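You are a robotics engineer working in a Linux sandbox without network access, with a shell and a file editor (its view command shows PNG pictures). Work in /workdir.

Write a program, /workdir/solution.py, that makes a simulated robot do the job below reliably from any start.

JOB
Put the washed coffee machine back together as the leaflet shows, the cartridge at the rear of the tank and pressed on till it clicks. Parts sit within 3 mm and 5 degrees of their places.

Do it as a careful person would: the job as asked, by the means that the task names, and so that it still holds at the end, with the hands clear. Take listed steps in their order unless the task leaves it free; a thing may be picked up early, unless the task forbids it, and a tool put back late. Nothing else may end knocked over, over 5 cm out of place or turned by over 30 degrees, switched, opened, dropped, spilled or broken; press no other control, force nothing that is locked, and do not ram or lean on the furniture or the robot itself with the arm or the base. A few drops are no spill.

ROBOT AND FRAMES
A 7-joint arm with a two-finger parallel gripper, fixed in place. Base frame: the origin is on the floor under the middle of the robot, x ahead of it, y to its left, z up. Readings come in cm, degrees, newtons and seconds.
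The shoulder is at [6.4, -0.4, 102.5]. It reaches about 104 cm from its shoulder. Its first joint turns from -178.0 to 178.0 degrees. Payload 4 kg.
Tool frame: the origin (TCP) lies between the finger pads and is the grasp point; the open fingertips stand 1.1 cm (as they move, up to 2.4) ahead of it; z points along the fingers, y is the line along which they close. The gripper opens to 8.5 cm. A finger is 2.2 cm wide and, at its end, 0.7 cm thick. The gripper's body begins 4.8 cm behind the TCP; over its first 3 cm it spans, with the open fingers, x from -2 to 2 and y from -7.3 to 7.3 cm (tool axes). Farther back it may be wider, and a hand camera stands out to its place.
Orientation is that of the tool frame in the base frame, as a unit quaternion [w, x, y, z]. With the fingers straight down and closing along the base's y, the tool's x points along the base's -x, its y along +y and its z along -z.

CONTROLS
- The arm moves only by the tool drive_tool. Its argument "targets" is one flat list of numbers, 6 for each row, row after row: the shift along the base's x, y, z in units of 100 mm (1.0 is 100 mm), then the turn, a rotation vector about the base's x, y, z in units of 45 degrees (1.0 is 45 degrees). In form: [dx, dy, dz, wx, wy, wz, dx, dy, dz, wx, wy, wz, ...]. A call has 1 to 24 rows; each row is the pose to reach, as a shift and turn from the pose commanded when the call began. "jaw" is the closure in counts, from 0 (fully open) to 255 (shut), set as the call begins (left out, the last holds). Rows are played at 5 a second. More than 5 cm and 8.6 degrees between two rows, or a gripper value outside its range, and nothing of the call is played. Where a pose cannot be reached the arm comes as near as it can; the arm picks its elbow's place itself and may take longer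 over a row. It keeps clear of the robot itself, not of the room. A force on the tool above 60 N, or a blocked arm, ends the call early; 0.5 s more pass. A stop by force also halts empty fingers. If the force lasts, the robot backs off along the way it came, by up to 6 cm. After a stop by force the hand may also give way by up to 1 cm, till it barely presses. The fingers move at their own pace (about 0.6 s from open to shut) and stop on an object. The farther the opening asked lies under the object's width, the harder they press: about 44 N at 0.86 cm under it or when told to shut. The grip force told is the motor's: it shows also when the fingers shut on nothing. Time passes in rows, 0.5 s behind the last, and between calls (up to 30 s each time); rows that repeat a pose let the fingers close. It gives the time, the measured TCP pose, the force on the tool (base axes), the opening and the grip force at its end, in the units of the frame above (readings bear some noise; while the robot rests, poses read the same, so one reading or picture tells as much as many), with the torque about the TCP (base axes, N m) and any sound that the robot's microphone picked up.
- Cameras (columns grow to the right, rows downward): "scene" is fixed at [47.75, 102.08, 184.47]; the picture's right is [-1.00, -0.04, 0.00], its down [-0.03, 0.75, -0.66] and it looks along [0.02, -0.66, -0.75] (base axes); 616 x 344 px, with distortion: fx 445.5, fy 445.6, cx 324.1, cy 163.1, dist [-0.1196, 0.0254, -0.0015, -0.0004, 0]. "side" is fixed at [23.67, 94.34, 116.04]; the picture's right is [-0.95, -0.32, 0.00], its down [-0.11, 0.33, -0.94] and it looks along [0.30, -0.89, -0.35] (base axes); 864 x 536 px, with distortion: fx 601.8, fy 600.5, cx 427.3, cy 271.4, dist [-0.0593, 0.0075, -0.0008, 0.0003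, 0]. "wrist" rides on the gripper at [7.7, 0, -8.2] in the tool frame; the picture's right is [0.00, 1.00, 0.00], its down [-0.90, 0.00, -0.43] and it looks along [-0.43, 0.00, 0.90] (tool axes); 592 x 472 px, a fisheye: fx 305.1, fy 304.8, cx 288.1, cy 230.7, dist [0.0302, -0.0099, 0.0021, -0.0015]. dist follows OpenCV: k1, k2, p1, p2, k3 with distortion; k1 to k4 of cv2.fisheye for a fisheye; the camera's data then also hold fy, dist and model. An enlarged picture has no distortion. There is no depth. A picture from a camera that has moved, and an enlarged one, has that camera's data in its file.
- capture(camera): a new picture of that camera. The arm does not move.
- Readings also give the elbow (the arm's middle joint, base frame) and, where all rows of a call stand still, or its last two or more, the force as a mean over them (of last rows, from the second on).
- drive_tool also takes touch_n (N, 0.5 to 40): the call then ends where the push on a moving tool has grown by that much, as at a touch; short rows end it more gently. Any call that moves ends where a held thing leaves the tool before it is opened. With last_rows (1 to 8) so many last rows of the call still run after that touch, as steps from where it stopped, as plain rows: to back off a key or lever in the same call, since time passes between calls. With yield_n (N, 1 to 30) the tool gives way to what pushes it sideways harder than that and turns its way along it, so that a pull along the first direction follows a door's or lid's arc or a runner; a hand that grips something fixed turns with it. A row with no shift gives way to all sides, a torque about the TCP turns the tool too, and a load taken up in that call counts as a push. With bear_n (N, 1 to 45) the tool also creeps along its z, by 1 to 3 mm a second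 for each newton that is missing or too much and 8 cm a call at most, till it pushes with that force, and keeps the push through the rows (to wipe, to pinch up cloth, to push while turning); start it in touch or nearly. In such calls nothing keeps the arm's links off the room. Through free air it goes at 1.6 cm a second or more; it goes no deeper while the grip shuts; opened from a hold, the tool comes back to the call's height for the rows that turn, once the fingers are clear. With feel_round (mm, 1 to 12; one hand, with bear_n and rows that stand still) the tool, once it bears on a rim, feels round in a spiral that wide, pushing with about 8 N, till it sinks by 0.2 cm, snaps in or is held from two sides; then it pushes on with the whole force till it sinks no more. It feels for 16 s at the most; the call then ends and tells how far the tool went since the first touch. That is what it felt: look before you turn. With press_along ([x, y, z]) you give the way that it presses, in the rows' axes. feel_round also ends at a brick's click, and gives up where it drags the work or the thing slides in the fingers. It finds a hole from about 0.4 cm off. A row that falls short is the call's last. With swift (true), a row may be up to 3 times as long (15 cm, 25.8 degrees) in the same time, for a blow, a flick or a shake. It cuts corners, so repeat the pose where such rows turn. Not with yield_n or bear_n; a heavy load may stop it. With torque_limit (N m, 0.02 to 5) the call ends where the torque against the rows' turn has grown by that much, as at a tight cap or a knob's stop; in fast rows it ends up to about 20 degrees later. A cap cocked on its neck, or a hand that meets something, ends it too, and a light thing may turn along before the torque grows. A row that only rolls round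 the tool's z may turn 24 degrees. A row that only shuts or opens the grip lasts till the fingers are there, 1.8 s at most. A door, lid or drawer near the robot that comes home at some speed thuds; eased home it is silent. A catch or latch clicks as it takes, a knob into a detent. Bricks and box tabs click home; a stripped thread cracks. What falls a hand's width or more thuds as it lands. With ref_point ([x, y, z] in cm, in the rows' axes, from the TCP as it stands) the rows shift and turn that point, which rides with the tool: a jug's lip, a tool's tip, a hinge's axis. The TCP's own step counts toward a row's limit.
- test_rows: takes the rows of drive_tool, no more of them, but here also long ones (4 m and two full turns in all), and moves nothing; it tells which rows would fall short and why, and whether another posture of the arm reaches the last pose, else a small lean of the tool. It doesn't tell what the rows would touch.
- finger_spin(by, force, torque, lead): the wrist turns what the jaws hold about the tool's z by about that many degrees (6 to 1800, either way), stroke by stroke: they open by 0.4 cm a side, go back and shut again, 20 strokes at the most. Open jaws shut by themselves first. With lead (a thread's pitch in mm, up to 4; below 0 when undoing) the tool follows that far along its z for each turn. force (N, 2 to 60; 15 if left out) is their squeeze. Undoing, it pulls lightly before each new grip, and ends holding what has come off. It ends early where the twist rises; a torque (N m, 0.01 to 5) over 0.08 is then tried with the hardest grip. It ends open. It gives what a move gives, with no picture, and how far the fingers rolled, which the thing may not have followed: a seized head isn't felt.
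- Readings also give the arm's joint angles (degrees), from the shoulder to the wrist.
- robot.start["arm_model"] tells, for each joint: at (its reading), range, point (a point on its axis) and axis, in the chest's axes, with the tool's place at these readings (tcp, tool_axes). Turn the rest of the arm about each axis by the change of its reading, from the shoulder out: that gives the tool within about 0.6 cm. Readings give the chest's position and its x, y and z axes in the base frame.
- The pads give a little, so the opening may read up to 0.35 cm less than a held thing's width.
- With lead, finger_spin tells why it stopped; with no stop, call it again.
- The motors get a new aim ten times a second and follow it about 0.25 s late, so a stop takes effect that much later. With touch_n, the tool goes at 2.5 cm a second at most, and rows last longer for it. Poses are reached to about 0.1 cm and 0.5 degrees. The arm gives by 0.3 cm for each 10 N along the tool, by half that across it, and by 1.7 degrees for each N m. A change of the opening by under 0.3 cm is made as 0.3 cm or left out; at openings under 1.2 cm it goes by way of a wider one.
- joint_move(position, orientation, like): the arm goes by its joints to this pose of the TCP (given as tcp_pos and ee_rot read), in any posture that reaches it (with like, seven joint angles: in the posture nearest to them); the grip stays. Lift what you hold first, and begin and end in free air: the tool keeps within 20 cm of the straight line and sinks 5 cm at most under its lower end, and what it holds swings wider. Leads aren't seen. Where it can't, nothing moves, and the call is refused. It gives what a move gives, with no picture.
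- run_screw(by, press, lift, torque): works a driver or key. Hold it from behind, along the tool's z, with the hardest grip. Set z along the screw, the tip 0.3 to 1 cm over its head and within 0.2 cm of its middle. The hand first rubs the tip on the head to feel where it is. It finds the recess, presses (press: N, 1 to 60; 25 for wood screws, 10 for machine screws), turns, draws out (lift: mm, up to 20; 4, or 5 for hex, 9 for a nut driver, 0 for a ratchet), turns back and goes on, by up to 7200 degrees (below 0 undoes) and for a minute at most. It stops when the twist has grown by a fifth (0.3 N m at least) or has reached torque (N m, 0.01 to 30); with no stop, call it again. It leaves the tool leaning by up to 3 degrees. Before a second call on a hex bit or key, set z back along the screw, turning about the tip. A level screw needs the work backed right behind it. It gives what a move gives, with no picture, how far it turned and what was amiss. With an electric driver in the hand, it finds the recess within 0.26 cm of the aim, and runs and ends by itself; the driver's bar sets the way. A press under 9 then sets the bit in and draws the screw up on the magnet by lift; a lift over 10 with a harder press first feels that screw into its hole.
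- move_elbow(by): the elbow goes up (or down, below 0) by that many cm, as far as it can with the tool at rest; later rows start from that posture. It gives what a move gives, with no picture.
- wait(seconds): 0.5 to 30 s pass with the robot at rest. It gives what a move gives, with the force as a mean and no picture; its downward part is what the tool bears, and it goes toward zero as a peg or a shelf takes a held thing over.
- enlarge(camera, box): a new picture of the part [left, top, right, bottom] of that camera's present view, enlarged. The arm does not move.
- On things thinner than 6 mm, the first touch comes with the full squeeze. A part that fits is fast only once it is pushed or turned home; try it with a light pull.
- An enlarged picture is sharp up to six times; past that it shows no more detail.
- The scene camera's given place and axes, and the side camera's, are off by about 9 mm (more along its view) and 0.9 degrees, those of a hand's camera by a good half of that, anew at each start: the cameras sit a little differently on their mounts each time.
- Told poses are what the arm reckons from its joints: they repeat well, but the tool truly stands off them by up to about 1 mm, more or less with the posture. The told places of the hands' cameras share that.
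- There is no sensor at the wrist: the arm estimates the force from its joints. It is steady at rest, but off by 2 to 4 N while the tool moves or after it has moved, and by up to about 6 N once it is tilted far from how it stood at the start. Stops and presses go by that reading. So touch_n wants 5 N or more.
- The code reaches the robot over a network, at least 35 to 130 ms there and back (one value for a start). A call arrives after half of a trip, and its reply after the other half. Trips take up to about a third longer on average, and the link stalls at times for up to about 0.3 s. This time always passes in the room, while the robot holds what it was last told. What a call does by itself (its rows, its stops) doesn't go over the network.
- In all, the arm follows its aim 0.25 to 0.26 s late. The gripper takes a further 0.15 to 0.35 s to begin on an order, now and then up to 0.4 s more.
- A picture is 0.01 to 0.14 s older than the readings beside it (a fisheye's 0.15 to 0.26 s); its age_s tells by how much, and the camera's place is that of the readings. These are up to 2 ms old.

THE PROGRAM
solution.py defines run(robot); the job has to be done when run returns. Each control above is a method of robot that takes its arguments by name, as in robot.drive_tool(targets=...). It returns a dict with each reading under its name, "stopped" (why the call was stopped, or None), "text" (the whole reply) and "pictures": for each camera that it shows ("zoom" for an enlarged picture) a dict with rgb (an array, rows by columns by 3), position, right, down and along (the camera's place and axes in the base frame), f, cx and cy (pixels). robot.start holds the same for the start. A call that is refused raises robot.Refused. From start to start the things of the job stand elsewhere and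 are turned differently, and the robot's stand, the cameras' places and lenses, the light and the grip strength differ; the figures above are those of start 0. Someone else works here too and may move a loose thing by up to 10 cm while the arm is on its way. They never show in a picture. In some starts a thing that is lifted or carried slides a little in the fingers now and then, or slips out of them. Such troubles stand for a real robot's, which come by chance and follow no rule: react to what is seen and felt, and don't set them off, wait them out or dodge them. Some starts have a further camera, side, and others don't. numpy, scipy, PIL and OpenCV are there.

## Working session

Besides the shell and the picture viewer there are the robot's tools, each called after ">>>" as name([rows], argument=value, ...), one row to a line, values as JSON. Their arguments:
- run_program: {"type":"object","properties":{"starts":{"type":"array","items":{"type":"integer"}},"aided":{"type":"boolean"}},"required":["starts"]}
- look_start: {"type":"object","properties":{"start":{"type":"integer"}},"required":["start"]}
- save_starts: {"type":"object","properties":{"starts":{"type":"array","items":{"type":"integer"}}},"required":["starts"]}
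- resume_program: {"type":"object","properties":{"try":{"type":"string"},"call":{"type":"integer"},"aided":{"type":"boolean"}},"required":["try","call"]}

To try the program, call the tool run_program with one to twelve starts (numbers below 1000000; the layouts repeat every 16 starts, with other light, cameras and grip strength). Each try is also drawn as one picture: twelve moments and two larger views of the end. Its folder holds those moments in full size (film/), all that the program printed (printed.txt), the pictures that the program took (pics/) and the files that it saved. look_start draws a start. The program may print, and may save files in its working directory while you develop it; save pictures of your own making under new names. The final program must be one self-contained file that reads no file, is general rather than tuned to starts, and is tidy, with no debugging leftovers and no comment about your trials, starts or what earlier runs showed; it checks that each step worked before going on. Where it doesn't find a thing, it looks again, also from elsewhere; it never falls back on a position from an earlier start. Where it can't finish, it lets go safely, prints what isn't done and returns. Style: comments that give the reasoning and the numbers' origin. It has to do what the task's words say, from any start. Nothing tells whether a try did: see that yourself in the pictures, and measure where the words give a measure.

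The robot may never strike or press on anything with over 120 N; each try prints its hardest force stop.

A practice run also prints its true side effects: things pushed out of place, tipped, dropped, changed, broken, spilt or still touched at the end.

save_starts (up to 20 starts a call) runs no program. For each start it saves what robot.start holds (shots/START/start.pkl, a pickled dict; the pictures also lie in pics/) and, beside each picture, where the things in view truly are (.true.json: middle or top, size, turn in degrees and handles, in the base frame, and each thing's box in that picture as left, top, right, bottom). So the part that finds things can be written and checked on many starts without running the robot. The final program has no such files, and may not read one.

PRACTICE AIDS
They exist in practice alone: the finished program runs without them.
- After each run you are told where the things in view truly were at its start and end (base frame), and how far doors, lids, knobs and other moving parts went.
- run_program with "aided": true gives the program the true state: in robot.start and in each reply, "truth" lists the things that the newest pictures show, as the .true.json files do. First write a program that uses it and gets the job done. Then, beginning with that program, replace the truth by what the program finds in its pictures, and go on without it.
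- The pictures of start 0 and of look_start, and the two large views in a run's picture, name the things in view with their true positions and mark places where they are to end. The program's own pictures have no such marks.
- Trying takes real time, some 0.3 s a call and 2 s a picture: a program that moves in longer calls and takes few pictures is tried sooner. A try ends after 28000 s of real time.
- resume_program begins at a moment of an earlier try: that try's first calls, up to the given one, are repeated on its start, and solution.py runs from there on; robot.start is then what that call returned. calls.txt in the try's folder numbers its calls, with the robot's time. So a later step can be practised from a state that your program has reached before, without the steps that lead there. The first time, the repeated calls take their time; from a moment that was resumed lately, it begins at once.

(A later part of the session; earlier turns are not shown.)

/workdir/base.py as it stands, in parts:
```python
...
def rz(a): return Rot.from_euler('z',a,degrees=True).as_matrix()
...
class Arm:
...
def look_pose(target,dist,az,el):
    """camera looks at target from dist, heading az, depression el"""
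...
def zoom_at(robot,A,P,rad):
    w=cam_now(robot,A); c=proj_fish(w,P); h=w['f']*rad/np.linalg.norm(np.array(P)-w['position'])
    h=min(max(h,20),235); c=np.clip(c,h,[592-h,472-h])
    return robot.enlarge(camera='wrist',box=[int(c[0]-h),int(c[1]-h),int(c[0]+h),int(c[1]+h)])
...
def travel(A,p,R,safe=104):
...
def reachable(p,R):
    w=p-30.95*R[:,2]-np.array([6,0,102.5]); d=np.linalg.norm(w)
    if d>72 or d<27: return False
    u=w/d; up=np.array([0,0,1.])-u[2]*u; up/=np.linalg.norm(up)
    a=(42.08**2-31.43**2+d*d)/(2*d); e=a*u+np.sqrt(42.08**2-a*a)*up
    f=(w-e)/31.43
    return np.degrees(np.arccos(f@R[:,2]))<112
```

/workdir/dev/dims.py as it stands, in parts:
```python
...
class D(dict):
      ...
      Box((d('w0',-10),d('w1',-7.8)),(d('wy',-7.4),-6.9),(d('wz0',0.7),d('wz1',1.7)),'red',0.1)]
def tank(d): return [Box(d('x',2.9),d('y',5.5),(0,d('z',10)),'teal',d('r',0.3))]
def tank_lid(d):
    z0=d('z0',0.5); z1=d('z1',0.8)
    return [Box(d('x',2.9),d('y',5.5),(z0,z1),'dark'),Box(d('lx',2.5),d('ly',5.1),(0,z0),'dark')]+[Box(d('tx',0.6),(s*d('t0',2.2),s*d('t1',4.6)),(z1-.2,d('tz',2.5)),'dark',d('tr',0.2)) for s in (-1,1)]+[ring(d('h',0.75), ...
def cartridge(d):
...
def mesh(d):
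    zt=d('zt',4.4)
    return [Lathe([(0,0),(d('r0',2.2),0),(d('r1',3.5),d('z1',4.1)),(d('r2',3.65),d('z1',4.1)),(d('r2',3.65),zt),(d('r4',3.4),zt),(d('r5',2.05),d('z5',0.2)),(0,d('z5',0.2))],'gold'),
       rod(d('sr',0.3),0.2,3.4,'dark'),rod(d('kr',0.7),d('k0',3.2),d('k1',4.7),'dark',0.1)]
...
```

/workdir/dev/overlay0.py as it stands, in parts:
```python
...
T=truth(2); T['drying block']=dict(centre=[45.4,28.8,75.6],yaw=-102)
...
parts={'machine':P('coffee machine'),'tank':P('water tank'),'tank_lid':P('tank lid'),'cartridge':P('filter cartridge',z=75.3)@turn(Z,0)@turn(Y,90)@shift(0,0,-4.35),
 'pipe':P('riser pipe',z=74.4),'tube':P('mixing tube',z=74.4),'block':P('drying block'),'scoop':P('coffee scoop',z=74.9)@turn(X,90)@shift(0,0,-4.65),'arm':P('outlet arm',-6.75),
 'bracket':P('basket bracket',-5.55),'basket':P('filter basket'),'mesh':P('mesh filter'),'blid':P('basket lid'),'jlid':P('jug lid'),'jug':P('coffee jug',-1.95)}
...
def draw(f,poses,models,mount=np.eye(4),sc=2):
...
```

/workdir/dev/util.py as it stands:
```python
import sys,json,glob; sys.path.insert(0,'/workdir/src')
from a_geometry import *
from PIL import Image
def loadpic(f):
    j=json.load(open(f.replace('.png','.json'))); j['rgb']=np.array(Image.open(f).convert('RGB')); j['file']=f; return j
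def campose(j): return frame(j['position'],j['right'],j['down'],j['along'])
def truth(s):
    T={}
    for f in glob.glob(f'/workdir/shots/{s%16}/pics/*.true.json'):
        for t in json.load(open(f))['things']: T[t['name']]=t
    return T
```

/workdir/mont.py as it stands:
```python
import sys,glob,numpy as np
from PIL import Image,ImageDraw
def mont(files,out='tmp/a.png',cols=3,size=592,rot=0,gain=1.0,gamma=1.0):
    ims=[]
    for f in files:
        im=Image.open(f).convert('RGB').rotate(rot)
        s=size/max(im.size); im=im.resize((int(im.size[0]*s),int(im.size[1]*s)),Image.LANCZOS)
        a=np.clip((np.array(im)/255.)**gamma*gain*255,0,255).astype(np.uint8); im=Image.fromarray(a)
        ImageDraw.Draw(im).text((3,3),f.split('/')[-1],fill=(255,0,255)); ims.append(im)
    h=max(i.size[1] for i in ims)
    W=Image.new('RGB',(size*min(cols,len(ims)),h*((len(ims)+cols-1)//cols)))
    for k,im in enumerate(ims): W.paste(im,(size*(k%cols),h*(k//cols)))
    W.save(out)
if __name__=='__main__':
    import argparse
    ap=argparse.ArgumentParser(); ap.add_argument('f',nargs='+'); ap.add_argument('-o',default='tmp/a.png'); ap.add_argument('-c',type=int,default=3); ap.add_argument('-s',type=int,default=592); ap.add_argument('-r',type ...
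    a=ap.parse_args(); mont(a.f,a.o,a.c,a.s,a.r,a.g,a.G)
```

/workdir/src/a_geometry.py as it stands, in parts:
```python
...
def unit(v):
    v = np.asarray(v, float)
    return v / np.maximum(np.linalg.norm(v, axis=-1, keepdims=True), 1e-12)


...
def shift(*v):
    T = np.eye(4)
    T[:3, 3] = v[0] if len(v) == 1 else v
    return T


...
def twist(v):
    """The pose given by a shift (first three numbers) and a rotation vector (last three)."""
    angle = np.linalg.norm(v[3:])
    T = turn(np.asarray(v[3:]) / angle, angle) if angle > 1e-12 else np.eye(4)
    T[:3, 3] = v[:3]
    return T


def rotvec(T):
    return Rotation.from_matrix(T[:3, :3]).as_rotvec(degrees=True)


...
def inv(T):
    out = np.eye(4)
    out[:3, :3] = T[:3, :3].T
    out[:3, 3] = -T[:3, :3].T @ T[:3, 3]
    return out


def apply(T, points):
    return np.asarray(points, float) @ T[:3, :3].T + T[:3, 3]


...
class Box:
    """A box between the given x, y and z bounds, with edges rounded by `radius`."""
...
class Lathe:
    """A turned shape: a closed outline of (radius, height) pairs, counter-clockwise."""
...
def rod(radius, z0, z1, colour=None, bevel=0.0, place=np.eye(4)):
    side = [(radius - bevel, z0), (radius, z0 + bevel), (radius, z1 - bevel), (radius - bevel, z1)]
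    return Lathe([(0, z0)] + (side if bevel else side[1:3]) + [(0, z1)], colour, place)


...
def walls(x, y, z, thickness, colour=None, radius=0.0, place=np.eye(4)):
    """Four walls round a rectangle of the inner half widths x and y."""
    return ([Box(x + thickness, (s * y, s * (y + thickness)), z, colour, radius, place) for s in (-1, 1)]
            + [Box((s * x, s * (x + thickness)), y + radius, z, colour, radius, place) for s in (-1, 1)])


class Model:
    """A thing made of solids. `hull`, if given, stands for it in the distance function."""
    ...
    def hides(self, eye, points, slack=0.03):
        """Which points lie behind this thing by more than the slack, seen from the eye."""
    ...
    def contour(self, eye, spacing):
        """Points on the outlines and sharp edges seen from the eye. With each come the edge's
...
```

View /workdir/tmp/a.png

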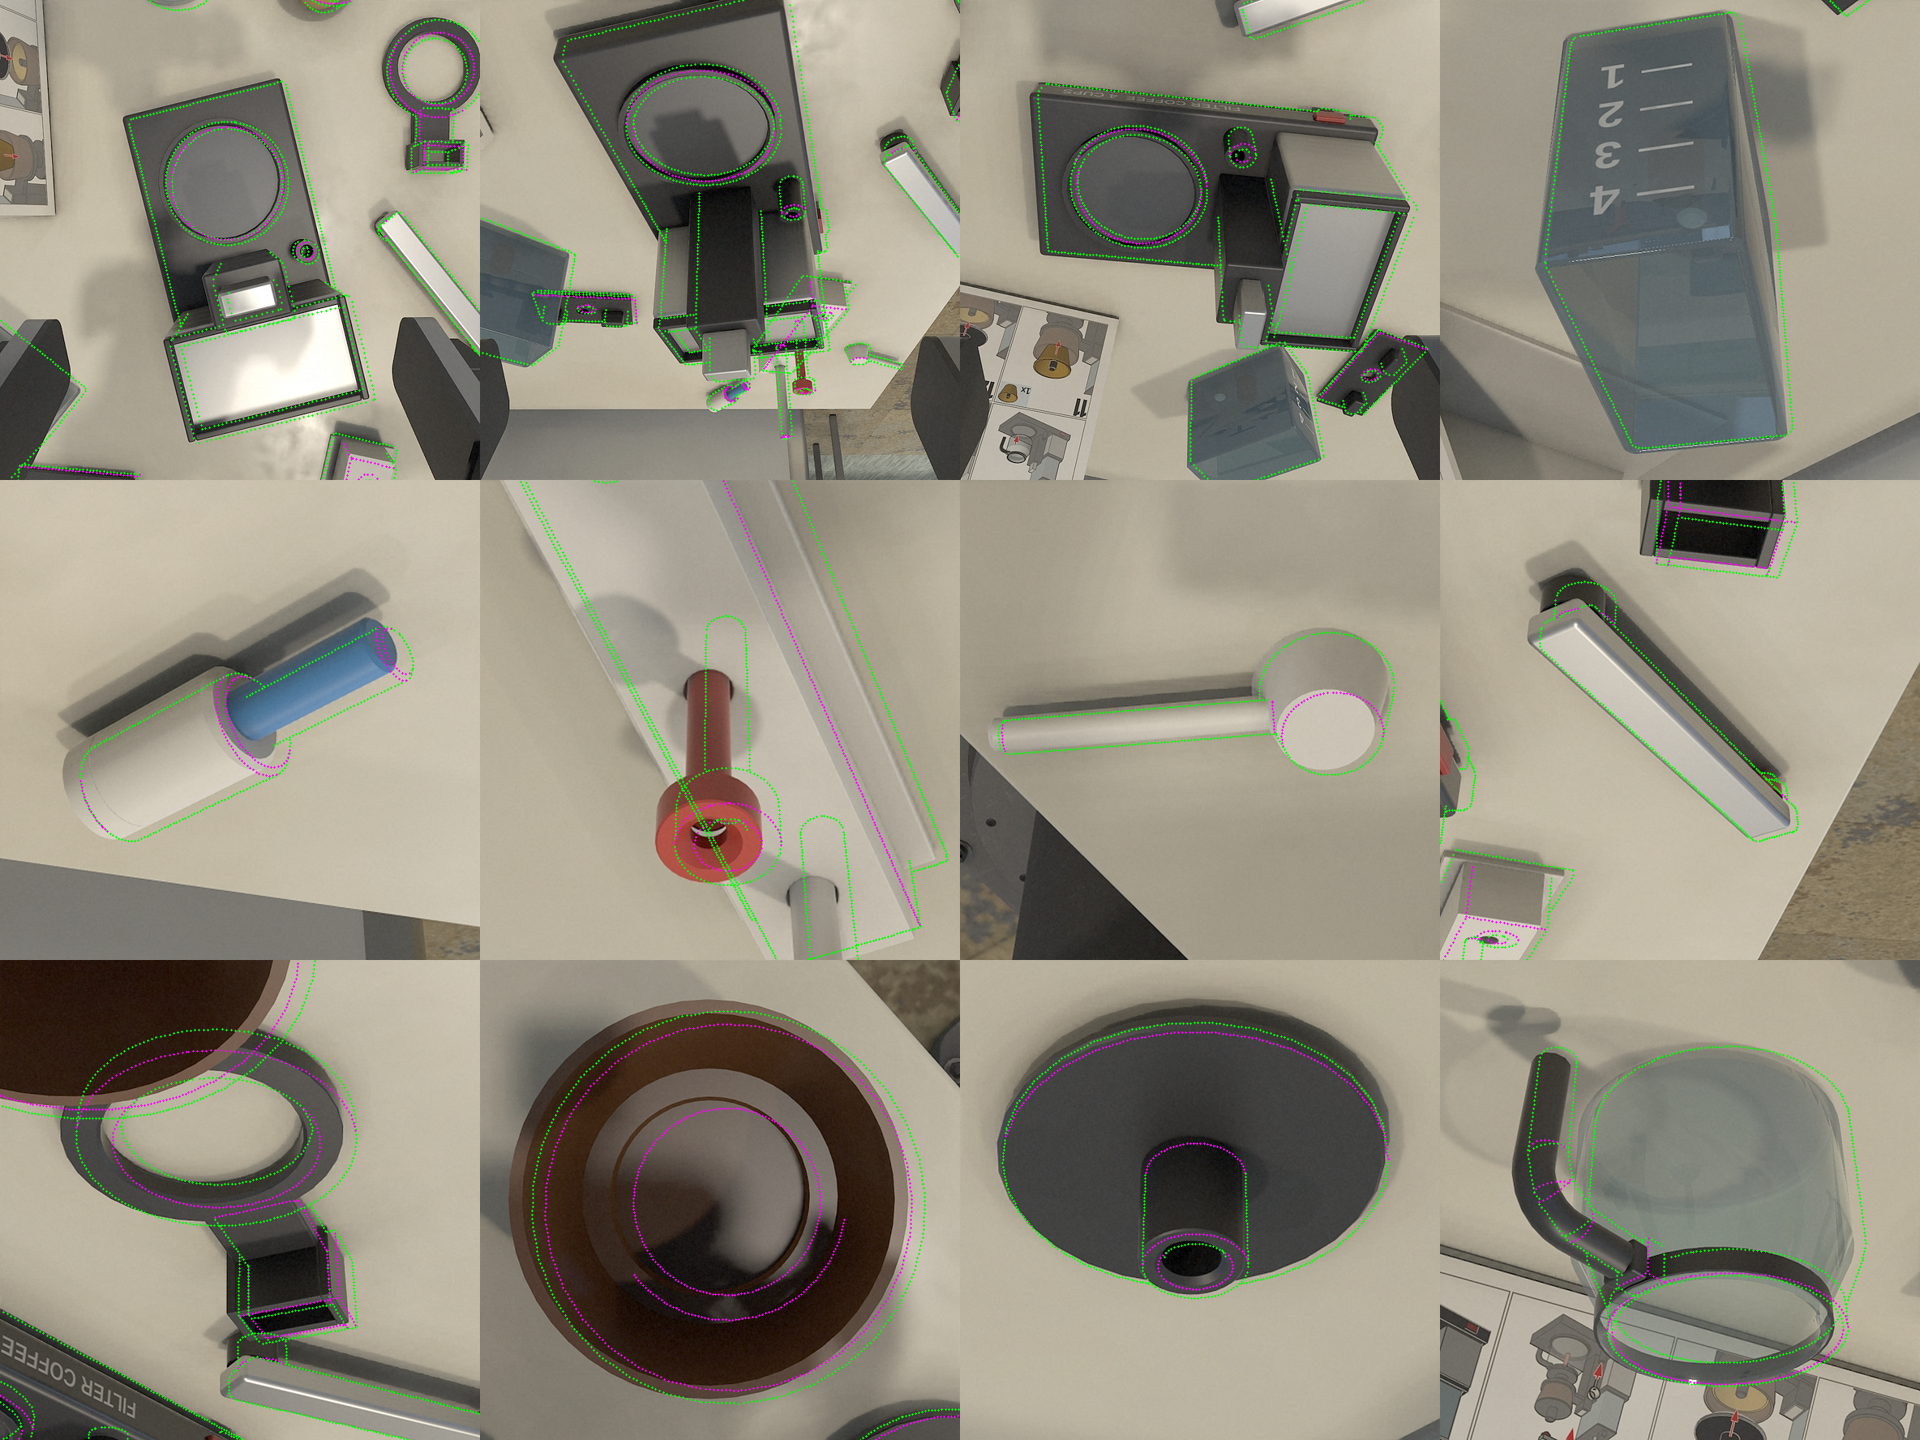

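```bash
cd /workdir/dev; cat > fitdims.py <<'E'
from util import *
import dims,pickle,os,sys
from scipy.ndimage import gaussian_filter1d
from overlay0 import parts,files,draw
def peaks(F,uv,n,W,K=6):
    s=np.arange(-W,W+1,dtype=np.float32); t=np.stack([-n[:,1],n[:,0]],1)
    P=0
    for o in (-2,-1,0,1,2):
        xy=(uv[:,None]+s[None,:,None]*n[:,None]+o*t[:,None]).astype(np.float32)
        P=P+cv2.remap(F,xy[...,0],xy[...,1],cv2.INTER_LINEAR,borderMode=cv2.BORDER_REPLICATE)/5
    m=np.linalg.norm(gaussian_filter1d(P,0.9,axis=1,order=1),axis=2)
    a,b,c=m[:,:-2],m[:,1:-1],m[:,2:]
    pk=np.where((b>a)&(b>=c),b,0); off=s[1:-1]+np.clip(0.5*(a-c)/np.minimum(a-2*b+c,-1e-9),-.5,.5)
    o=np.argsort(-pk,1)[:,:K]
    return np.take_along_axis(off,o,1),np.take_along_axis(pk,o,1)
FROZEN={'machine':['bx','by','w0','w1','wz0','wz1','wy'],'jug':['p1x','p2z','p3z']}
def run(files,poses,Ds,mount,scheds,free,fixdims=False,quiet=False):
    pics=[loadpic(f) for f in files]
    for j in pics: j['F']=np.log(j['rgb'].astype(np.float32)/255+0.12)
    for it,(sig,fd) in enumerate(scheds):
        models={n:Model(getattr(dims,n)(Ds[n])) for n in poses}
        idx={}; k=6
        for n in poses: idx[n]=k; k+=6+len(Ds[n])
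        vi=k; k+=3*len(pics)
        dV={}
        for n in poses:
            dV[n]=[]
            for key in Ds[n]:
                d=dims.D(Ds[n]); d[key]+=1e-3
                V=np.concatenate([s.mesh()[0] for s in getattr(dims,n)(d)]); dV[n].append((V-models[n].points)/1e-3)
        rows=[]
        for pi,j in enumerate(pics):
            C=campose(j)@mount; C[:3,3]+=j.setdefault('d',np.zeros(3))
            for n,Tp in poses.items():
                M=inv(C)@Tp; mid=apply(M,models[n].middle)
                if mid[2]<5 or mid[2]>48 or abs(mid[0]/mid[2]*j['f']+j['cx']-296)>500 or abs(mid[1]/mid[2]*j['f']+j['cy']-296)>500: continue
                c=models[n].contour(inv(M)[:3,3],mid[2]/j['f']*5); p=apply(M,c['points']); uv=p[:,:2]/p[:,2:]*j['f']+[j['cx'],j['cy']]
                ok=np.all((uv>8)&(uv<584),1)
                w=apply(Tp,c['points']); ok&=w[:,2]>73.99
                for o,To in poses.items():
                    if o!=n: ok&=~models[o].hides(apply(inv(To),C[:3,3]),apply(inv(To),w))
                if ok.sum()<10: continue
                c={a:b[ok] for a,b in c.items()}; p=p[ok]; uv=uv[ok]; w=w[ok]
                q=apply(M,c['points']+0.01*c['tangent']); t=unit(q[:,:2]/q[:,2:]-p[:,:2]/p[:,2:]); nn=np.stack([-t[:,1],t[:,0]],1)
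                ppc=j['f']/mid[2]
                off,st=peaks(j['F'],uv,nn,int(3*sig*ppc)+4)
                g=j['f']/p[:,2:]*np.column_stack([nn,-np.sum(nn*p[:,:2],1)/p[:,2]])/ppc  # d(cm across)/d(point in camera)
                gw=g@C[:3,:3].T; gl=g@M[:3,:3]
                J=np.zeros((len(p),k))
                J[:,:3]=-g; J[:,3:6]=-np.cross(p,g)*np.pi/180
                i=idx[n]; J[:,i:i+3]=gw; J[:,i+3:i+6]=np.cross(w-Tp[:3,3],gw)*np.pi/180
                e=models[n].edges[c['edge']]; u=c['u'][:,None]
                for m,dv in enumerate(dV[n]): J[:,i+6+m]=np.sum((dv[e[:,0]]*(1-u)+dv[e[:,1]]*u)*gl,1)
                J[:,vi+3*pi:vi+3*pi+3]=-gw
                rows.append((J,off/ppc,st,max(sig,1.0/ppc)*np.ones(len(p)),np.ones(len(p))*ppc))
        J,off,st,sg,ppc=[np.concatenate(x) for x in zip(*rows)]
        prior=np.zeros(k); x0=np.zeros(k); prior[:6]=1/1.0**2
        for n in poses:
            i=idx[n]; prior[i:i+6]=1/np.array(free.get(n,[.3,.3,1e-4,1e-4,1e-4,1.]))**2
            prior[i+6:i+6+len(Ds[n])]=[1/(1e-4 if key in FROZEN.get(n,[]) or not fd else 0.1)**2 for key in Ds[n]]
        prior[vi:]=1/0.03**2; x0[vi:]=-np.concatenate([j['d'] for j in pics])
        x=np.zeros(k); S=st**2/(st**2+0.03**2)*(1+np.minimum(st/0.1,2))
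        for _ in range(4):
            r=off-(J@x)[:,None]; w=S*np.exp(-0.5*(r/sg[:,None])**2); w/=w.sum(1,keepdims=True)+0.15
            W=w.sum(1)/sg**2/10; tgt=(w*off).sum(1)/np.maximum(w.sum(1),1e-9)
            x=np.linalg.solve(J.T@(J*W[:,None])+np.diag(prior),J.T@(W*tgt)+prior*x0)
        mount=mount@twist(x[:6])
        for n in poses:
            i=idx[n]; o=poses[n][:3,3].copy(); poses[n]=shift(o+x[i:i+3])@twist(np.r_[0,0,0,x[i+3:i+6]])@shift(-o)@poses[n]
            for m,key in enumerate(Ds[n]): Ds[n][key]+=x[i+6+m]
        for pi,j in enumerate(pics): j['d']+=x[vi+3*pi:vi+3*pi+3]
        print(it,sig,len(J),round(w.sum(1).mean(),3),np.round(mount[:3,3],3),np.round(rotvec(mount),3),np.round(np.std([j['d'] for j in pics],0),3),flush=True)
    return mount,pics
if __name__=='__main__':
    Ds={n:dims.D() for n in parts}
    poses={n:T.copy() for n,T in parts.items()}
    mount,pics=run(files,poses,Ds,np.eye(4),[(.4,0),(.3,0),(.2,0),(.15,0),(.2,1),(.15,1),(.12,1),(.1,1),(.08,1),(.06,1),(.05,1),(.04,1),(.03,1),(.03,1)],{'pipe':[.3,.3,1e-4,1,1,1],'tube':[.3,.3,1e-4,1,1,1],'cartridge':[.3,.3,.1,1,1,1]})
    for n in poses: print(n,np.round(poses[n][:3,3]-parts[n][:3,3],2),np.round(rotvec(poses[n]@inv(parts[n])),1),{k:round(float(v),2) for k,v in Ds[n].items()})
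    pickle.dump((mount,poses,{n:dict(d) for n,d in Ds.items()}),open('fit2.pkl','wb'))
E
time python3 fitdims.py
```

```text
0 0.4 32919 0.967 [0.254 0.295 0.053] [0.366 0.054 0.356] [0.006 0.006 0.007]
1 0.3 32971 0.965 [0.247 0.319 0.166] [0.403 0.07  0.416] [0.007 0.007 0.009]
2 0.2 33051 0.958 [0.26  0.303 0.228] [0.39  0.05  0.404] [0.009 0.01  0.012]
3 0.15 33091 0.951 [0.255 0.289 0.265] [0.372 0.059 0.387] [0.01  0.011 0.014]
4 0.2 33133 0.96 [0.267 0.301 0.234] [0.387 0.039 0.37 ] [0.006 0.005 0.006]
5 0.15 33207 0.955 [0.27  0.304 0.232] [0.391 0.032 0.352] [0.008 0.006 0.007]
6 0.12 32760 0.95 [0.271 0.304 0.245] [0.39  0.029 0.341] [0.01  0.008 0.009]
7 0.1 33008 0.947 [0.256 0.307 0.269] [0.393 0.054 0.336] [0.011 0.01  0.01 ]
8 0.08 33563 0.941 [0.254 0.307 0.279] [0.389 0.056 0.325] [0.013 0.013 0.012]
9 0.06 32766 0.933 [0.24  0.29  0.289] [0.355 0.08  0.306] [0.016 0.015 0.013]
10 0.05 34039 0.927 [0.239 0.288 0.296] [0.347 0.081 0.307] [0.017 0.016 0.015]
11 0.04 33628 0.921 [0.236 0.284 0.305] [0.338 0.087 0.306] [0.018 0.017 0.017]
12 0.03 35358 0.883 [0.236 0.285 0.307] [0.339 0.088 0.308] [0.02  0.02  0.019]
13 0.03 34433 0.881 [0.236 0.285 0.299] [0.338 0.086 0.312] [0.019 0.02  0.02 ]
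machine [ 0.13 -0.11  0.  ] [-0.  -0.  -0.4] {'tx': -8.59, 'bz': 2.57, 'tz': 11.02, 'px': -3.02, 'cz': 14.05, 'bx': 12.5, 'by': 7.0, 'b0': 0.28, 'br': 0.39, 'twx': 3.49, 'twy': 6.23, 'tr': 0.35, 'rx': 3.0, 'ry': 5.59, 'rz': 11.62, 'rt': 0.53, 'rr': 0.09, 'c0': -4.92, 'c1': -1.41, 'cy': 2.42, 'cr': 0.31, 'pw': 0.68, 'py': 1.51, 'pr': 0.2, 'pi': 5.02, 'po': 5.12, 'pz': 2.47, 'plx': 4.84, 'si': 0.47, 'so': 0.87, 'sz': 5.53, 'sx': -2.21, 'sy': -5.21, 'w0': -10.0, 'w1': -7.8, 'wy': -7.4, 'wz0': 0.7, 'wz1': 1.7}
tank [ 0.11 -0.08 -0.  ] [ 0. -0. -0.] {'x': 2.88, 'y': 5.48, 'z': 10.17, 'r': 0.29}
tank_lid [ 0.07 -0.06  0.  ] [-0.  -0.  -0.3] {'z0': 0.67, 'z1': 0.95, 'x': 2.9, 'y': 5.48, 'lx': 2.37, 'ly': 4.83, 'tx': 0.58, 't0': 2.22, 't1': 4.58, 'tz': 2.56, 'tr': 0.16, 'h': 0.73}
cartridge [ 0.1  -0.06  0.05] [-0.2 -0.5  0.1] {'b': 0.0, 'r0': 1.29, 'r': 1.3, 'z': 4.95, 'hr': 0.65, 'top': 8.69, 'hb': 0.1}
pipe [ 0.11 -0.08  0.  ] [ 0.1  0.  -0. ] {'r': 0.6, 'b': 0.15}
tube [ 0.11 -0.05  0.  ] [ 0.  -0.1  0.3] {'r': 0.49, 'z': 7.55, 'R': 1.09, 'ri': 0.7, 'rj': 0.39, 'zj': 8.22}
block [ 0.1  -0.06 -0.  ] [-0.   0.   0.4] {'fx': 9.49, 'fy': 2.97, 'fz': 0.4, 'x': 9.5, 'y': 1.99, 'h': -0.02, 'hx': 6.51}
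scoop [ 0.07 -0.04 -0.  ] [-0.   0.  -0.1] {'r': 0.39, 'L': 6.61, 'hy': 0.01, 'r0': 1.1, 'r1': 1.6, 'c': 7.71}
arm [ 0.12 -0.16 -0.  ] [-0. -0. -0.] {'z': 1.2, 'x0': -1.03, 'x1': 14.57, 'y': 0.99, 'r': 0.08, 'sr': 1.07, 'n0': 0.5, 'nz': 0.57, 'n1': 1.05, 'nx': 13.57}
bracket [ 0.12 -0.06 -0.  ] [0.  0.  0.1] {'t': 0.72, 'c': 8.02, 'ix': 0.74, 'iy': 1.55, 'h': 2.78, 'w': 0.37, 'ay': 1.6, 'ri': 3.13, 'ro': 4.31, 'rc': 3.1, 'cz': 0.24}
basket [ 0.08 -0.15  0.  ] [-0.   0.   0.8] {'r0': 2.79, 'r1': 2.85, 'z1': 1.43, 'r2': 3.73, 'r3': 4.52, 'r4': 4.21, 'r5': 3.46, 'z5': 1.7, 'r6': 2.7, 'r7': 2.69, 'z7': 0.41}
mesh [ 0.14 -0.09  0.  ] [-0.  -0.   0.1] {'zt': 4.61, 'r0': 2.21, 'r1': 3.45, 'z1': 4.61, 'r2': 3.45, 'r4': 3.45, 'r5': 2.1, 'z5': 0.21, 'sr': 0.29, 'kr': 0.7, 'k0': 3.01, 'k1': 4.71}
blid [ 0.15 -0.14 -0.  ] [-0. -0.  0.] {'hi': 0.88, 'r0': 3.91, 'z0': 0.65, 'R': 4.6, 'z1': 0.86, 'kr': 1.19, 'z2': 0.96, 'hc': 0.66}
jlid [ 0.17 -0.15 -0.  ] [-0.  -0.   0.1] {'hi': 0.55, 'r0': 2.92, 'z0': 0.78, 'R': 3.8, 'z1': 1.12, 'kr': 1.6, 'z2': 1.16, 'hc': 0.52}
jug [ 0.15 -0.13  0.  ] [ 0.  -0.   0.5] {'hr': 0.58, 'hz': 7.3, 'p1x': 6.6, 'p1z': 7.34, 'p2x': 7.61, 'p2z': 6.6, 'p3x': 7.69, 'p3z': 5.5, 'p4x': 7.42, 'p4z': 2.01, 'r0': 4.32, 'r1': 4.32, 'z1': 5.1, 'z2': 7.15, 'bi': 3.71, 'bo': 3.66, 'b0': 7.15, 'b1': 7.98, 'mx': 4.28, 'my': 0.58, 'm0': 6.85, 'm1': 7.9}
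real	0m21.502s
user	0m37.946s
sys	0m1.798s
```

```bash
cd /workdir; cat > explore4.py <<'E'
def run(robot):
    A=Arm(robot)
    T={t['name']:t for t in robot.start['truth']}
    def P(n,x,y,z): return np.r_[T[n]['centre'][:2],74]+rz(T[n]['yaw'])@[x,y,z]
    M='coffee machine'
    def view(c,d,az,el,zs):
        p,R=look_pose(c,d,az,el)
        if not reachable(p,R): print('no',c,az,el); return
        ok=travel(A,p,R,safe=max(100,min(104,p[2])))
        A.last=robot.wait(seconds=0.5)
        for q,r in zs: zoom_at(robot,A,q,r)
        print(np.round(p),ok)
    det=[(P(M,-8.5,-4,11.5),3.2),(P(M,-3,0,15.5),3.2),(P(M,-2.2,-5.2,4.5),3.2),(P(M,5,0,2.5),6)]
    view(P(M,-3,0,10),26,180,85,det)
    view(P(M,-3,0,10),30,20,35,det)
    view(P(M,-3,0,10),30,90,45,det)
    W='water tank'
    for az,el in ((190,88),(190,78),(-38,65),(100,80)):
        view(P(W,0,0,3),28,az,el,[(P(W,0,0,4),8),(P(W,0,1.5,1.5),3.5)])
    C='filter cartridge'
    for az,el in ((-121,30),(-100,35),(-75,30)):
        view(P(C,-3,0,1.3),25,az,el,[(P(C,-3,0,1.3),3)])
    O='outlet arm'
    for az,el in ((40,15),(30,20)):
        view(P(O,0,0,1.3),27,az,el,[(P(O,-6.7,0,1.3),2.5),(P(O,6.7,0,1.3),2.5)])
E
cat base.py explore4.py > solution.py
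```

```text
(no output)
```

>>> run_program(starts=[2], aided=true)

```text
start 2: the program ran to its end; ended at 43 s after 34 calls; force stops 0; side effects: none; picture: runs/006_start2/film.png
truly, at the start (base frame, cm): coffee machine middle [55.3, 1.0, 82.5], turned -75.0 degrees; water tank middle [75.4, 14.0, 79.0], turned -128.0 degrees; riser pipe middle [46.8, 35.7, 80.2], turned -102.0 degrees; tank lid middle [70.0, 25.4, 75.2], turned -94.0 degrees; coffee jug middle [60.9, -26.1, 78.0], turned -105.0 degrees; jug lid middle [63.7, -40.3, 75.1], turned -98.0 degrees; mixing tube middle [45.4, 28.8, 78.6], turned -102.0 degrees; basket bracket middle [38.0, -12.1, 75.4], turned -90.0 degrees; filter basket middle [36.0, -26.7, 77.0], turned 63.0 degrees; mesh filter middle [48.2, -21.9, 76.3], turned -85.0 degrees; basket lid middle [45.7, -44.0, 75.8], turned 172.0 degrees; outlet arm middle [37.3, 5.0, 75.2], turned 130.0 degrees; coffee scoop middle [33.7, 38.7, 74.9], turned 60.0 degrees; filter cartridge middle [52.8, 51.3, 75.3], turned -121.0 degrees; leaflet middle [82.5, -21.2, 87.3], turned -86.0 degrees
truly, at the end (base frame, cm): coffee machine middle [55.3, 1.0, 82.5], turned -75.0 degrees; water tank middle [75.4, 14.0, 79.0], turned -128.0 degrees; riser pipe middle [46.8, 35.7, 80.2], turned -102.0 degrees; tank lid middle [70.0, 25.4, 75.2], turned -94.0 degrees; coffee jug middle [60.9, -26.1, 78.0], turned -105.0 degrees; jug lid middle [63.7, -40.3, 75.1], turned -98.0 degrees; mixing tube middle [45.4, 28.8, 78.6], turned -102.0 degrees; basket bracket middle [38.0, -12.1, 75.4], turned -90.0 degrees; filter basket middle [36.0, -26.7, 77.0], turned 63.0 degrees; mesh filter middle [48.2, -21.9, 76.3],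 turned -85.0 degrees; basket lid middle [45.7, -44.0, 75.8], turned 172.0 degrees; outlet arm middle [37.3, 5.0, 75.2], turned 130.0 degrees; coffee scoop middle [33.7, 38.7, 74.9], turned 60.0 degrees; filter cartridge middle [52.8, 51.3, 75.3], turned -121.0 degrees; drying block middle [45.4, 28.8, 75.6], turned -102.0 degrees; leaflet middle [82.5, -21.2, 87.3], turned -86.0 degrees
[ 52.   4. 100.] True
[42. -1. 98.] True
[ 55.  -7. 100.] True
[73. 14. 94.] True
[76. 14. 95.] True
[72. 17. 94.] True
no [75.4 14.  77. ] 100 80
no [54.34511422 53.8715019  75.3       ] -121 30
no [54.34511422 53.8715019  75.3       ] -100 35
no [54.34511422 53.8715019  75.3       ] -75 30
no [37.3  5.  75.3] 40 15
no [37.3  5.  75.3] 30 20
```

```bash
cd /workdir; F=(runs/006*/pics/*zoom.png); echo ${#F[@]}; python3 mont.py ${F[@]:12:15} -G 0.7 -c 5 -s 390 -r 180
```

```text
18
```

View /workdir/tmp/a.png

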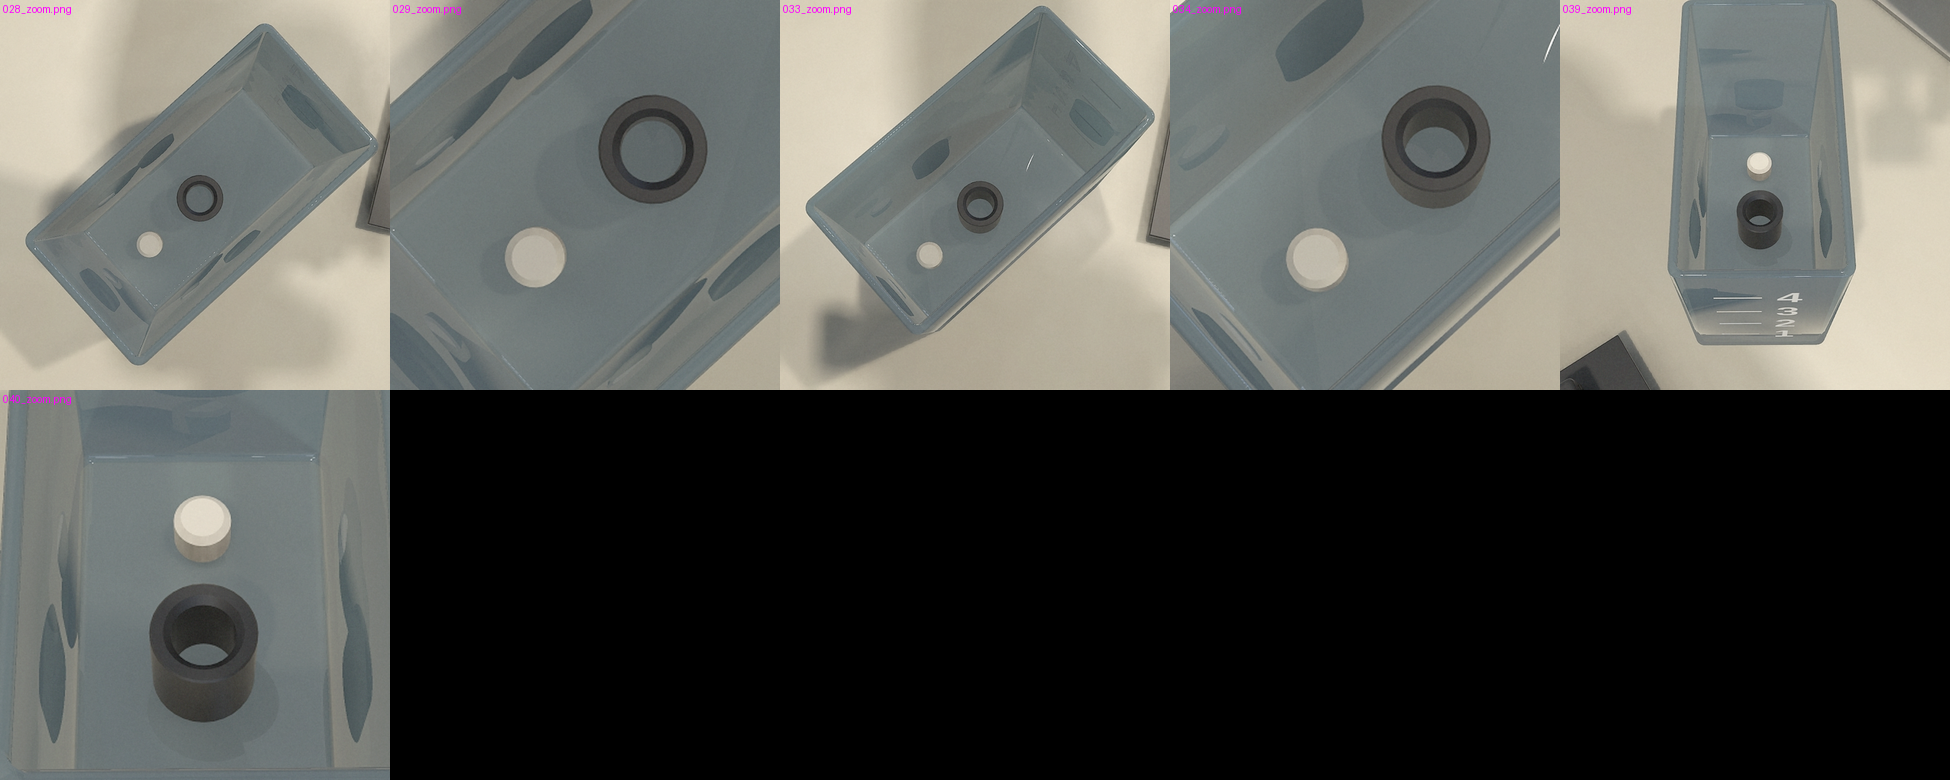

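```bash
cd /workdir/dev; python3 - <<'E'
s=open('dims.py').read()
s=s.replace("def tank(d): return [Box(d('x',2.9),d('y',5.5),(0,d('z',10)),'teal',d('r',0.3))]",
"""def tank(d):
    t=d('t',0.25); f=d('f',0.3); sz=d('sz',2.6); pz=d('pz',1.2)
    return walls(d('x',2.9)-t,d('y',5.5)-t,(0,d('z',10)),t,'teal')+[Box(2.7,5.3,(0,f),'teal'),
      Lathe([(d('si',0.65),f),(d('so',1.05),f),(d('so',1.05),sz),(d('sc',0.8),sz),(d('si',0.65),sz-0.15)],'dark'),rod(d('pr',0.6),f,pz,'white',0.12,shift(0,d('py',3.15),0))]""")
open('dims.py','w').write(s)
E
cat > fit3.py <<'E'
from fitdims import *
import fitdims
mount,poses,D0=pickle.load(open('fit2.pkl','rb'))
files=files+sorted(glob.glob('/workdir/runs/006_start2/pics/*zoom.png'))
init={'machine':dict(tx=-8.5,bz=2.5,tz=11.0,px=-3.0,cz=14.0,b0=.3,br=.4,twx=3.5,twy=6.2,tr=.35,rx=3.0,ry=5.6,rz=11.7,rt=.5,rr=.15,c0=-4.9,c1=-1.4,cy=2.4,cr=.3,pw=.7,py=1.5,pr=.2,pi=4.8,po=5.2,pz=2.9,plx=5.0,si=.47,so=.9,sz=5.5,sx=-2.2,sy=-5.2),
'tank_lid':dict(z0=.6,z1=.9,lx=2.5,ly=5.1),'cartridge':dict(z=5.0,b=0.2),'tube':dict(z=7.5),'block':dict(x=9.5,h=.5),'scoop':dict(r0=1.1),'arm':dict(y=1.0,x0=-1.05,r=.2),
'bracket':dict(t=.7,ix=.75,iy=1.55,w=.35,ay=1.6,ri=3.05,rc=3.2,cz=.15),'basket':dict(z1=1.4,r2=3.7,r5=3.45,z5=1.7,r6=2.7,r7=2.65,z7=.3,r0=2.9,r1=3.0),'mesh':dict(zt=4.5,z1=4.2,k0=3.0),'jlid':dict(R=3.8,kr=1.6,z0=.8,r0=3.1),'jug':dict(p4x=7.7,p3x=7.8)}
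Ds={n:dims.D(init.get(n,{})) for n in poses}
FROZEN['machine']+=['tx','px']
poses['machine']=poses['machine']@shift(-0.03,0,0)
mount,pics=run(files,poses,Ds,mount,[(.04,0),(.06,1),(.05,1),(.04,1),(.03,1),(.03,1),(.02,1),(.02,1)],{'pipe':[.3,.3,1e-4,1,1,1],'tube':[.3,.3,1e-4,1,1,1],'cartridge':[.3,.3,.1,1,1,1]})
for n in poses: print(n,np.round(poses[n][:3,3]-parts[n][:3,3],2),np.round(rotvec(poses[n]@inv(parts[n])),1),{k:round(float(v),2) for k,v in Ds[n].items()})
pickle.dump((mount,poses,{n:dict(d) for n,d in Ds.items()}),open('fit3.pkl','wb'))
E
python3 fit3.py | tail -16
cat > ov.py <<'E'
from overlay0 import *
import sys
mount,poses,D0=pickle.load(open('fit3.pkl','rb'))
files=files+sorted(glob.glob('/workdir/runs/006_start2/pics/*zoom.png'))
models={n:Model(getattr(dims,n)(dims.D(D0[n]))) for n in poses}
ims=[cv2.resize(draw(files[int(i)],poses,models,mount,sc=2)[::-1,::-1],(640,640),interpolation=cv2.INTER_AREA) for i in sys.argv[1:]]
while len(ims)%3: ims.append(ims[0]*0)
Image.fromarray(np.vstack([np.hstack(ims[i:i+3]) for i in range(0,len(ims),3)])).save('/workdir/tmp/a.png')
E
python3 ov.py 52 53 55 56 58 59 
```

```text
7 0.02 47212 0.889 [0.249 0.281 0.317] [0.365 0.06  0.344] [0.02  0.019 0.022]
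machine [ 0.14 -0.08  0.  ] [-0.  -0.  -0.5] {'tx': -8.5, 'bz': 2.65, 'tz': 11.0, 'px': -3.0, 'cz': 13.99, 'b0': 0.24, 'br': 0.45, 'twx': 3.59, 'twy': 6.22, 'tr': 0.4, 'rx': 2.98, 'ry': 5.59, 'rz': 11.88, 'rt': 0.5, 'rr': 0.15, 'c0': -4.89, 'c1': -1.4, 'cy': 2.41, 'cr': 0.21, 'pw': 0.71, 'py': 1.51, 'pr': 0.22, 'pi': 4.75, 'po': 5.29, 'pz': 3.1, 'plx': 5.02, 'si': 0.46, 'so': 0.9, 'sz': 5.54, 'sx': -2.18, 'sy': -5.21, 'bx': 12.5, 'by': 7.0, 'w0': -10.0, 'w1': -7.8, 'wy': -7.4, 'wz0': 0.7, 'wz1': 1.7}
tank [ 0.12 -0.09  0.  ] [ 0.  -0.  -0.2] {'t': 0.25, 'f': 0.39, 'sz': 2.52, 'pz': 1.22, 'x': 2.9, 'y': 5.52, 'z': 9.89, 'si': 0.65, 'so': 1.05, 'sc': 0.79, 'pr': 0.6, 'py': 3.21}
tank_lid [ 0.08 -0.02 -0.  ] [-0.  -0.  -0.4] {'z0': 0.55, 'z1': 0.83, 'lx': 2.52, 'ly': 5.13, 'x': 2.9, 'y': 5.49, 'tx': 0.58, 't0': 2.23, 't1': 4.58, 'tz': 2.44, 'tr': 0.16, 'h': 0.73}
cartridge [ 0.12 -0.03  0.02] [-0.5 -1.   0.1] {'z': 5.17, 'b': 0.19, 'r0': 1.21, 'r': 1.3, 'hr': 0.65, 'top': 8.73, 'hb': 0.1}
pipe [ 0.11 -0.09  0.  ] [ 0.1  0.  -0.1] {'r': 0.6, 'b': 0.15}
tube [ 0.11 -0.05  0.  ] [ 0.  -0.1  0.6] {'z': 7.56, 'r': 0.49, 'R': 1.1, 'ri': 0.7, 'rj': 0.39, 'zj': 8.23}
block [ 0.1  -0.07 -0.  ] [-0.   0.   0.4] {'x': 9.5, 'h': 0.48, 'fx': 9.48, 'fy': 2.96, 'fz': 0.44, 'y': 1.99, 'hx': 6.99}
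scoop [ 0.09 -0.05  0.  ] [-0.  -0.  -0.1] {'r0': 1.1, 'r': 0.4, 'L': 6.56, 'hy': -0.0, 'r1': 1.6, 'c': 7.7}
arm [ 0.12 -0.17 -0.  ] [-0. -0. -0.] {'y': 1.0, 'x0': -1.03, 'r': 0.1, 'z': 1.18, 'x1': 14.56, 'sr': 1.07, 'n0': 0.52, 'nz': 0.57, 'n1': 1.06, 'nx': 13.55}
bracket [ 0.13 -0.06 -0.  ] [-0.  0.  0.] {'t': 0.79, 'ix': 0.74, 'iy': 1.55, 'w': 0.37, 'ay': 1.57, 'ri': 3.11, 'rc': 3.22, 'cz': 0.12, 'c': 8.02, 'h': 2.77, 'ro': 4.3}
basket [ 0.08 -0.14  0.  ] [-0.   0.   1.1] {'z1': 1.42, 'r2': 3.73, 'r5': 3.46, 'z5': 1.7, 'r6': 2.7, 'r7': 2.7, 'z7': 0.41, 'r0': 2.79, 'r1': 3.02, 'r3': 4.51, 'r4': 4.21}
mesh [ 0.13 -0.1   0.  ] [-0.  -0.   0.2] {'zt': 4.61, 'z1': 4.31, 'k0': 3.02, 'r0': 2.2, 'r1': 3.54, 'r2': 3.7, 'r4': 3.45, 'r5': 2.1, 'z5': 0.22, 'sr': 0.29, 'kr': 0.7, 'k1': 4.72}
blid [ 0.15 -0.15 -0.  ] [-0.  -0.  -0.2] {'hi': 0.7, 'r0': 3.9, 'z0': 0.59, 'R': 4.6, 'z1': 0.8, 'kr': 1.18, 'z2': 0.88, 'hc': 0.83}
jlid [ 0.17 -0.17  0.  ] [-0.  -0.   0.2] {'R': 3.81, 'kr': 1.61, 'z0': 0.75, 'r0': 3.09, 'hi': 0.56, 'z1': 1.09, 'z2': 1.14, 'hc': 0.72}
jug [ 0.14 -0.13  0.  ] [-0.  -0.   0.5] {'p4x': 7.41, 'p3x': 7.69, 'hr': 0.58, 'hz': 7.3, 'p1x': 6.6, 'p1z': 7.31, 'p2x': 7.6, 'p2z': 6.6, 'p3z': 5.5, 'p4z': 2.0, 'r0': 4.57, 'r1': 4.62, 'z1': 5.16, 'z2': 7.15, 'bi': 3.63, 'bo': 3.73, 'b0': 7.19, 'b1': 7.96, 'mx': 4.28, 'my': 0.58, 'm0': 6.84, 'm1': 7.87}
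```

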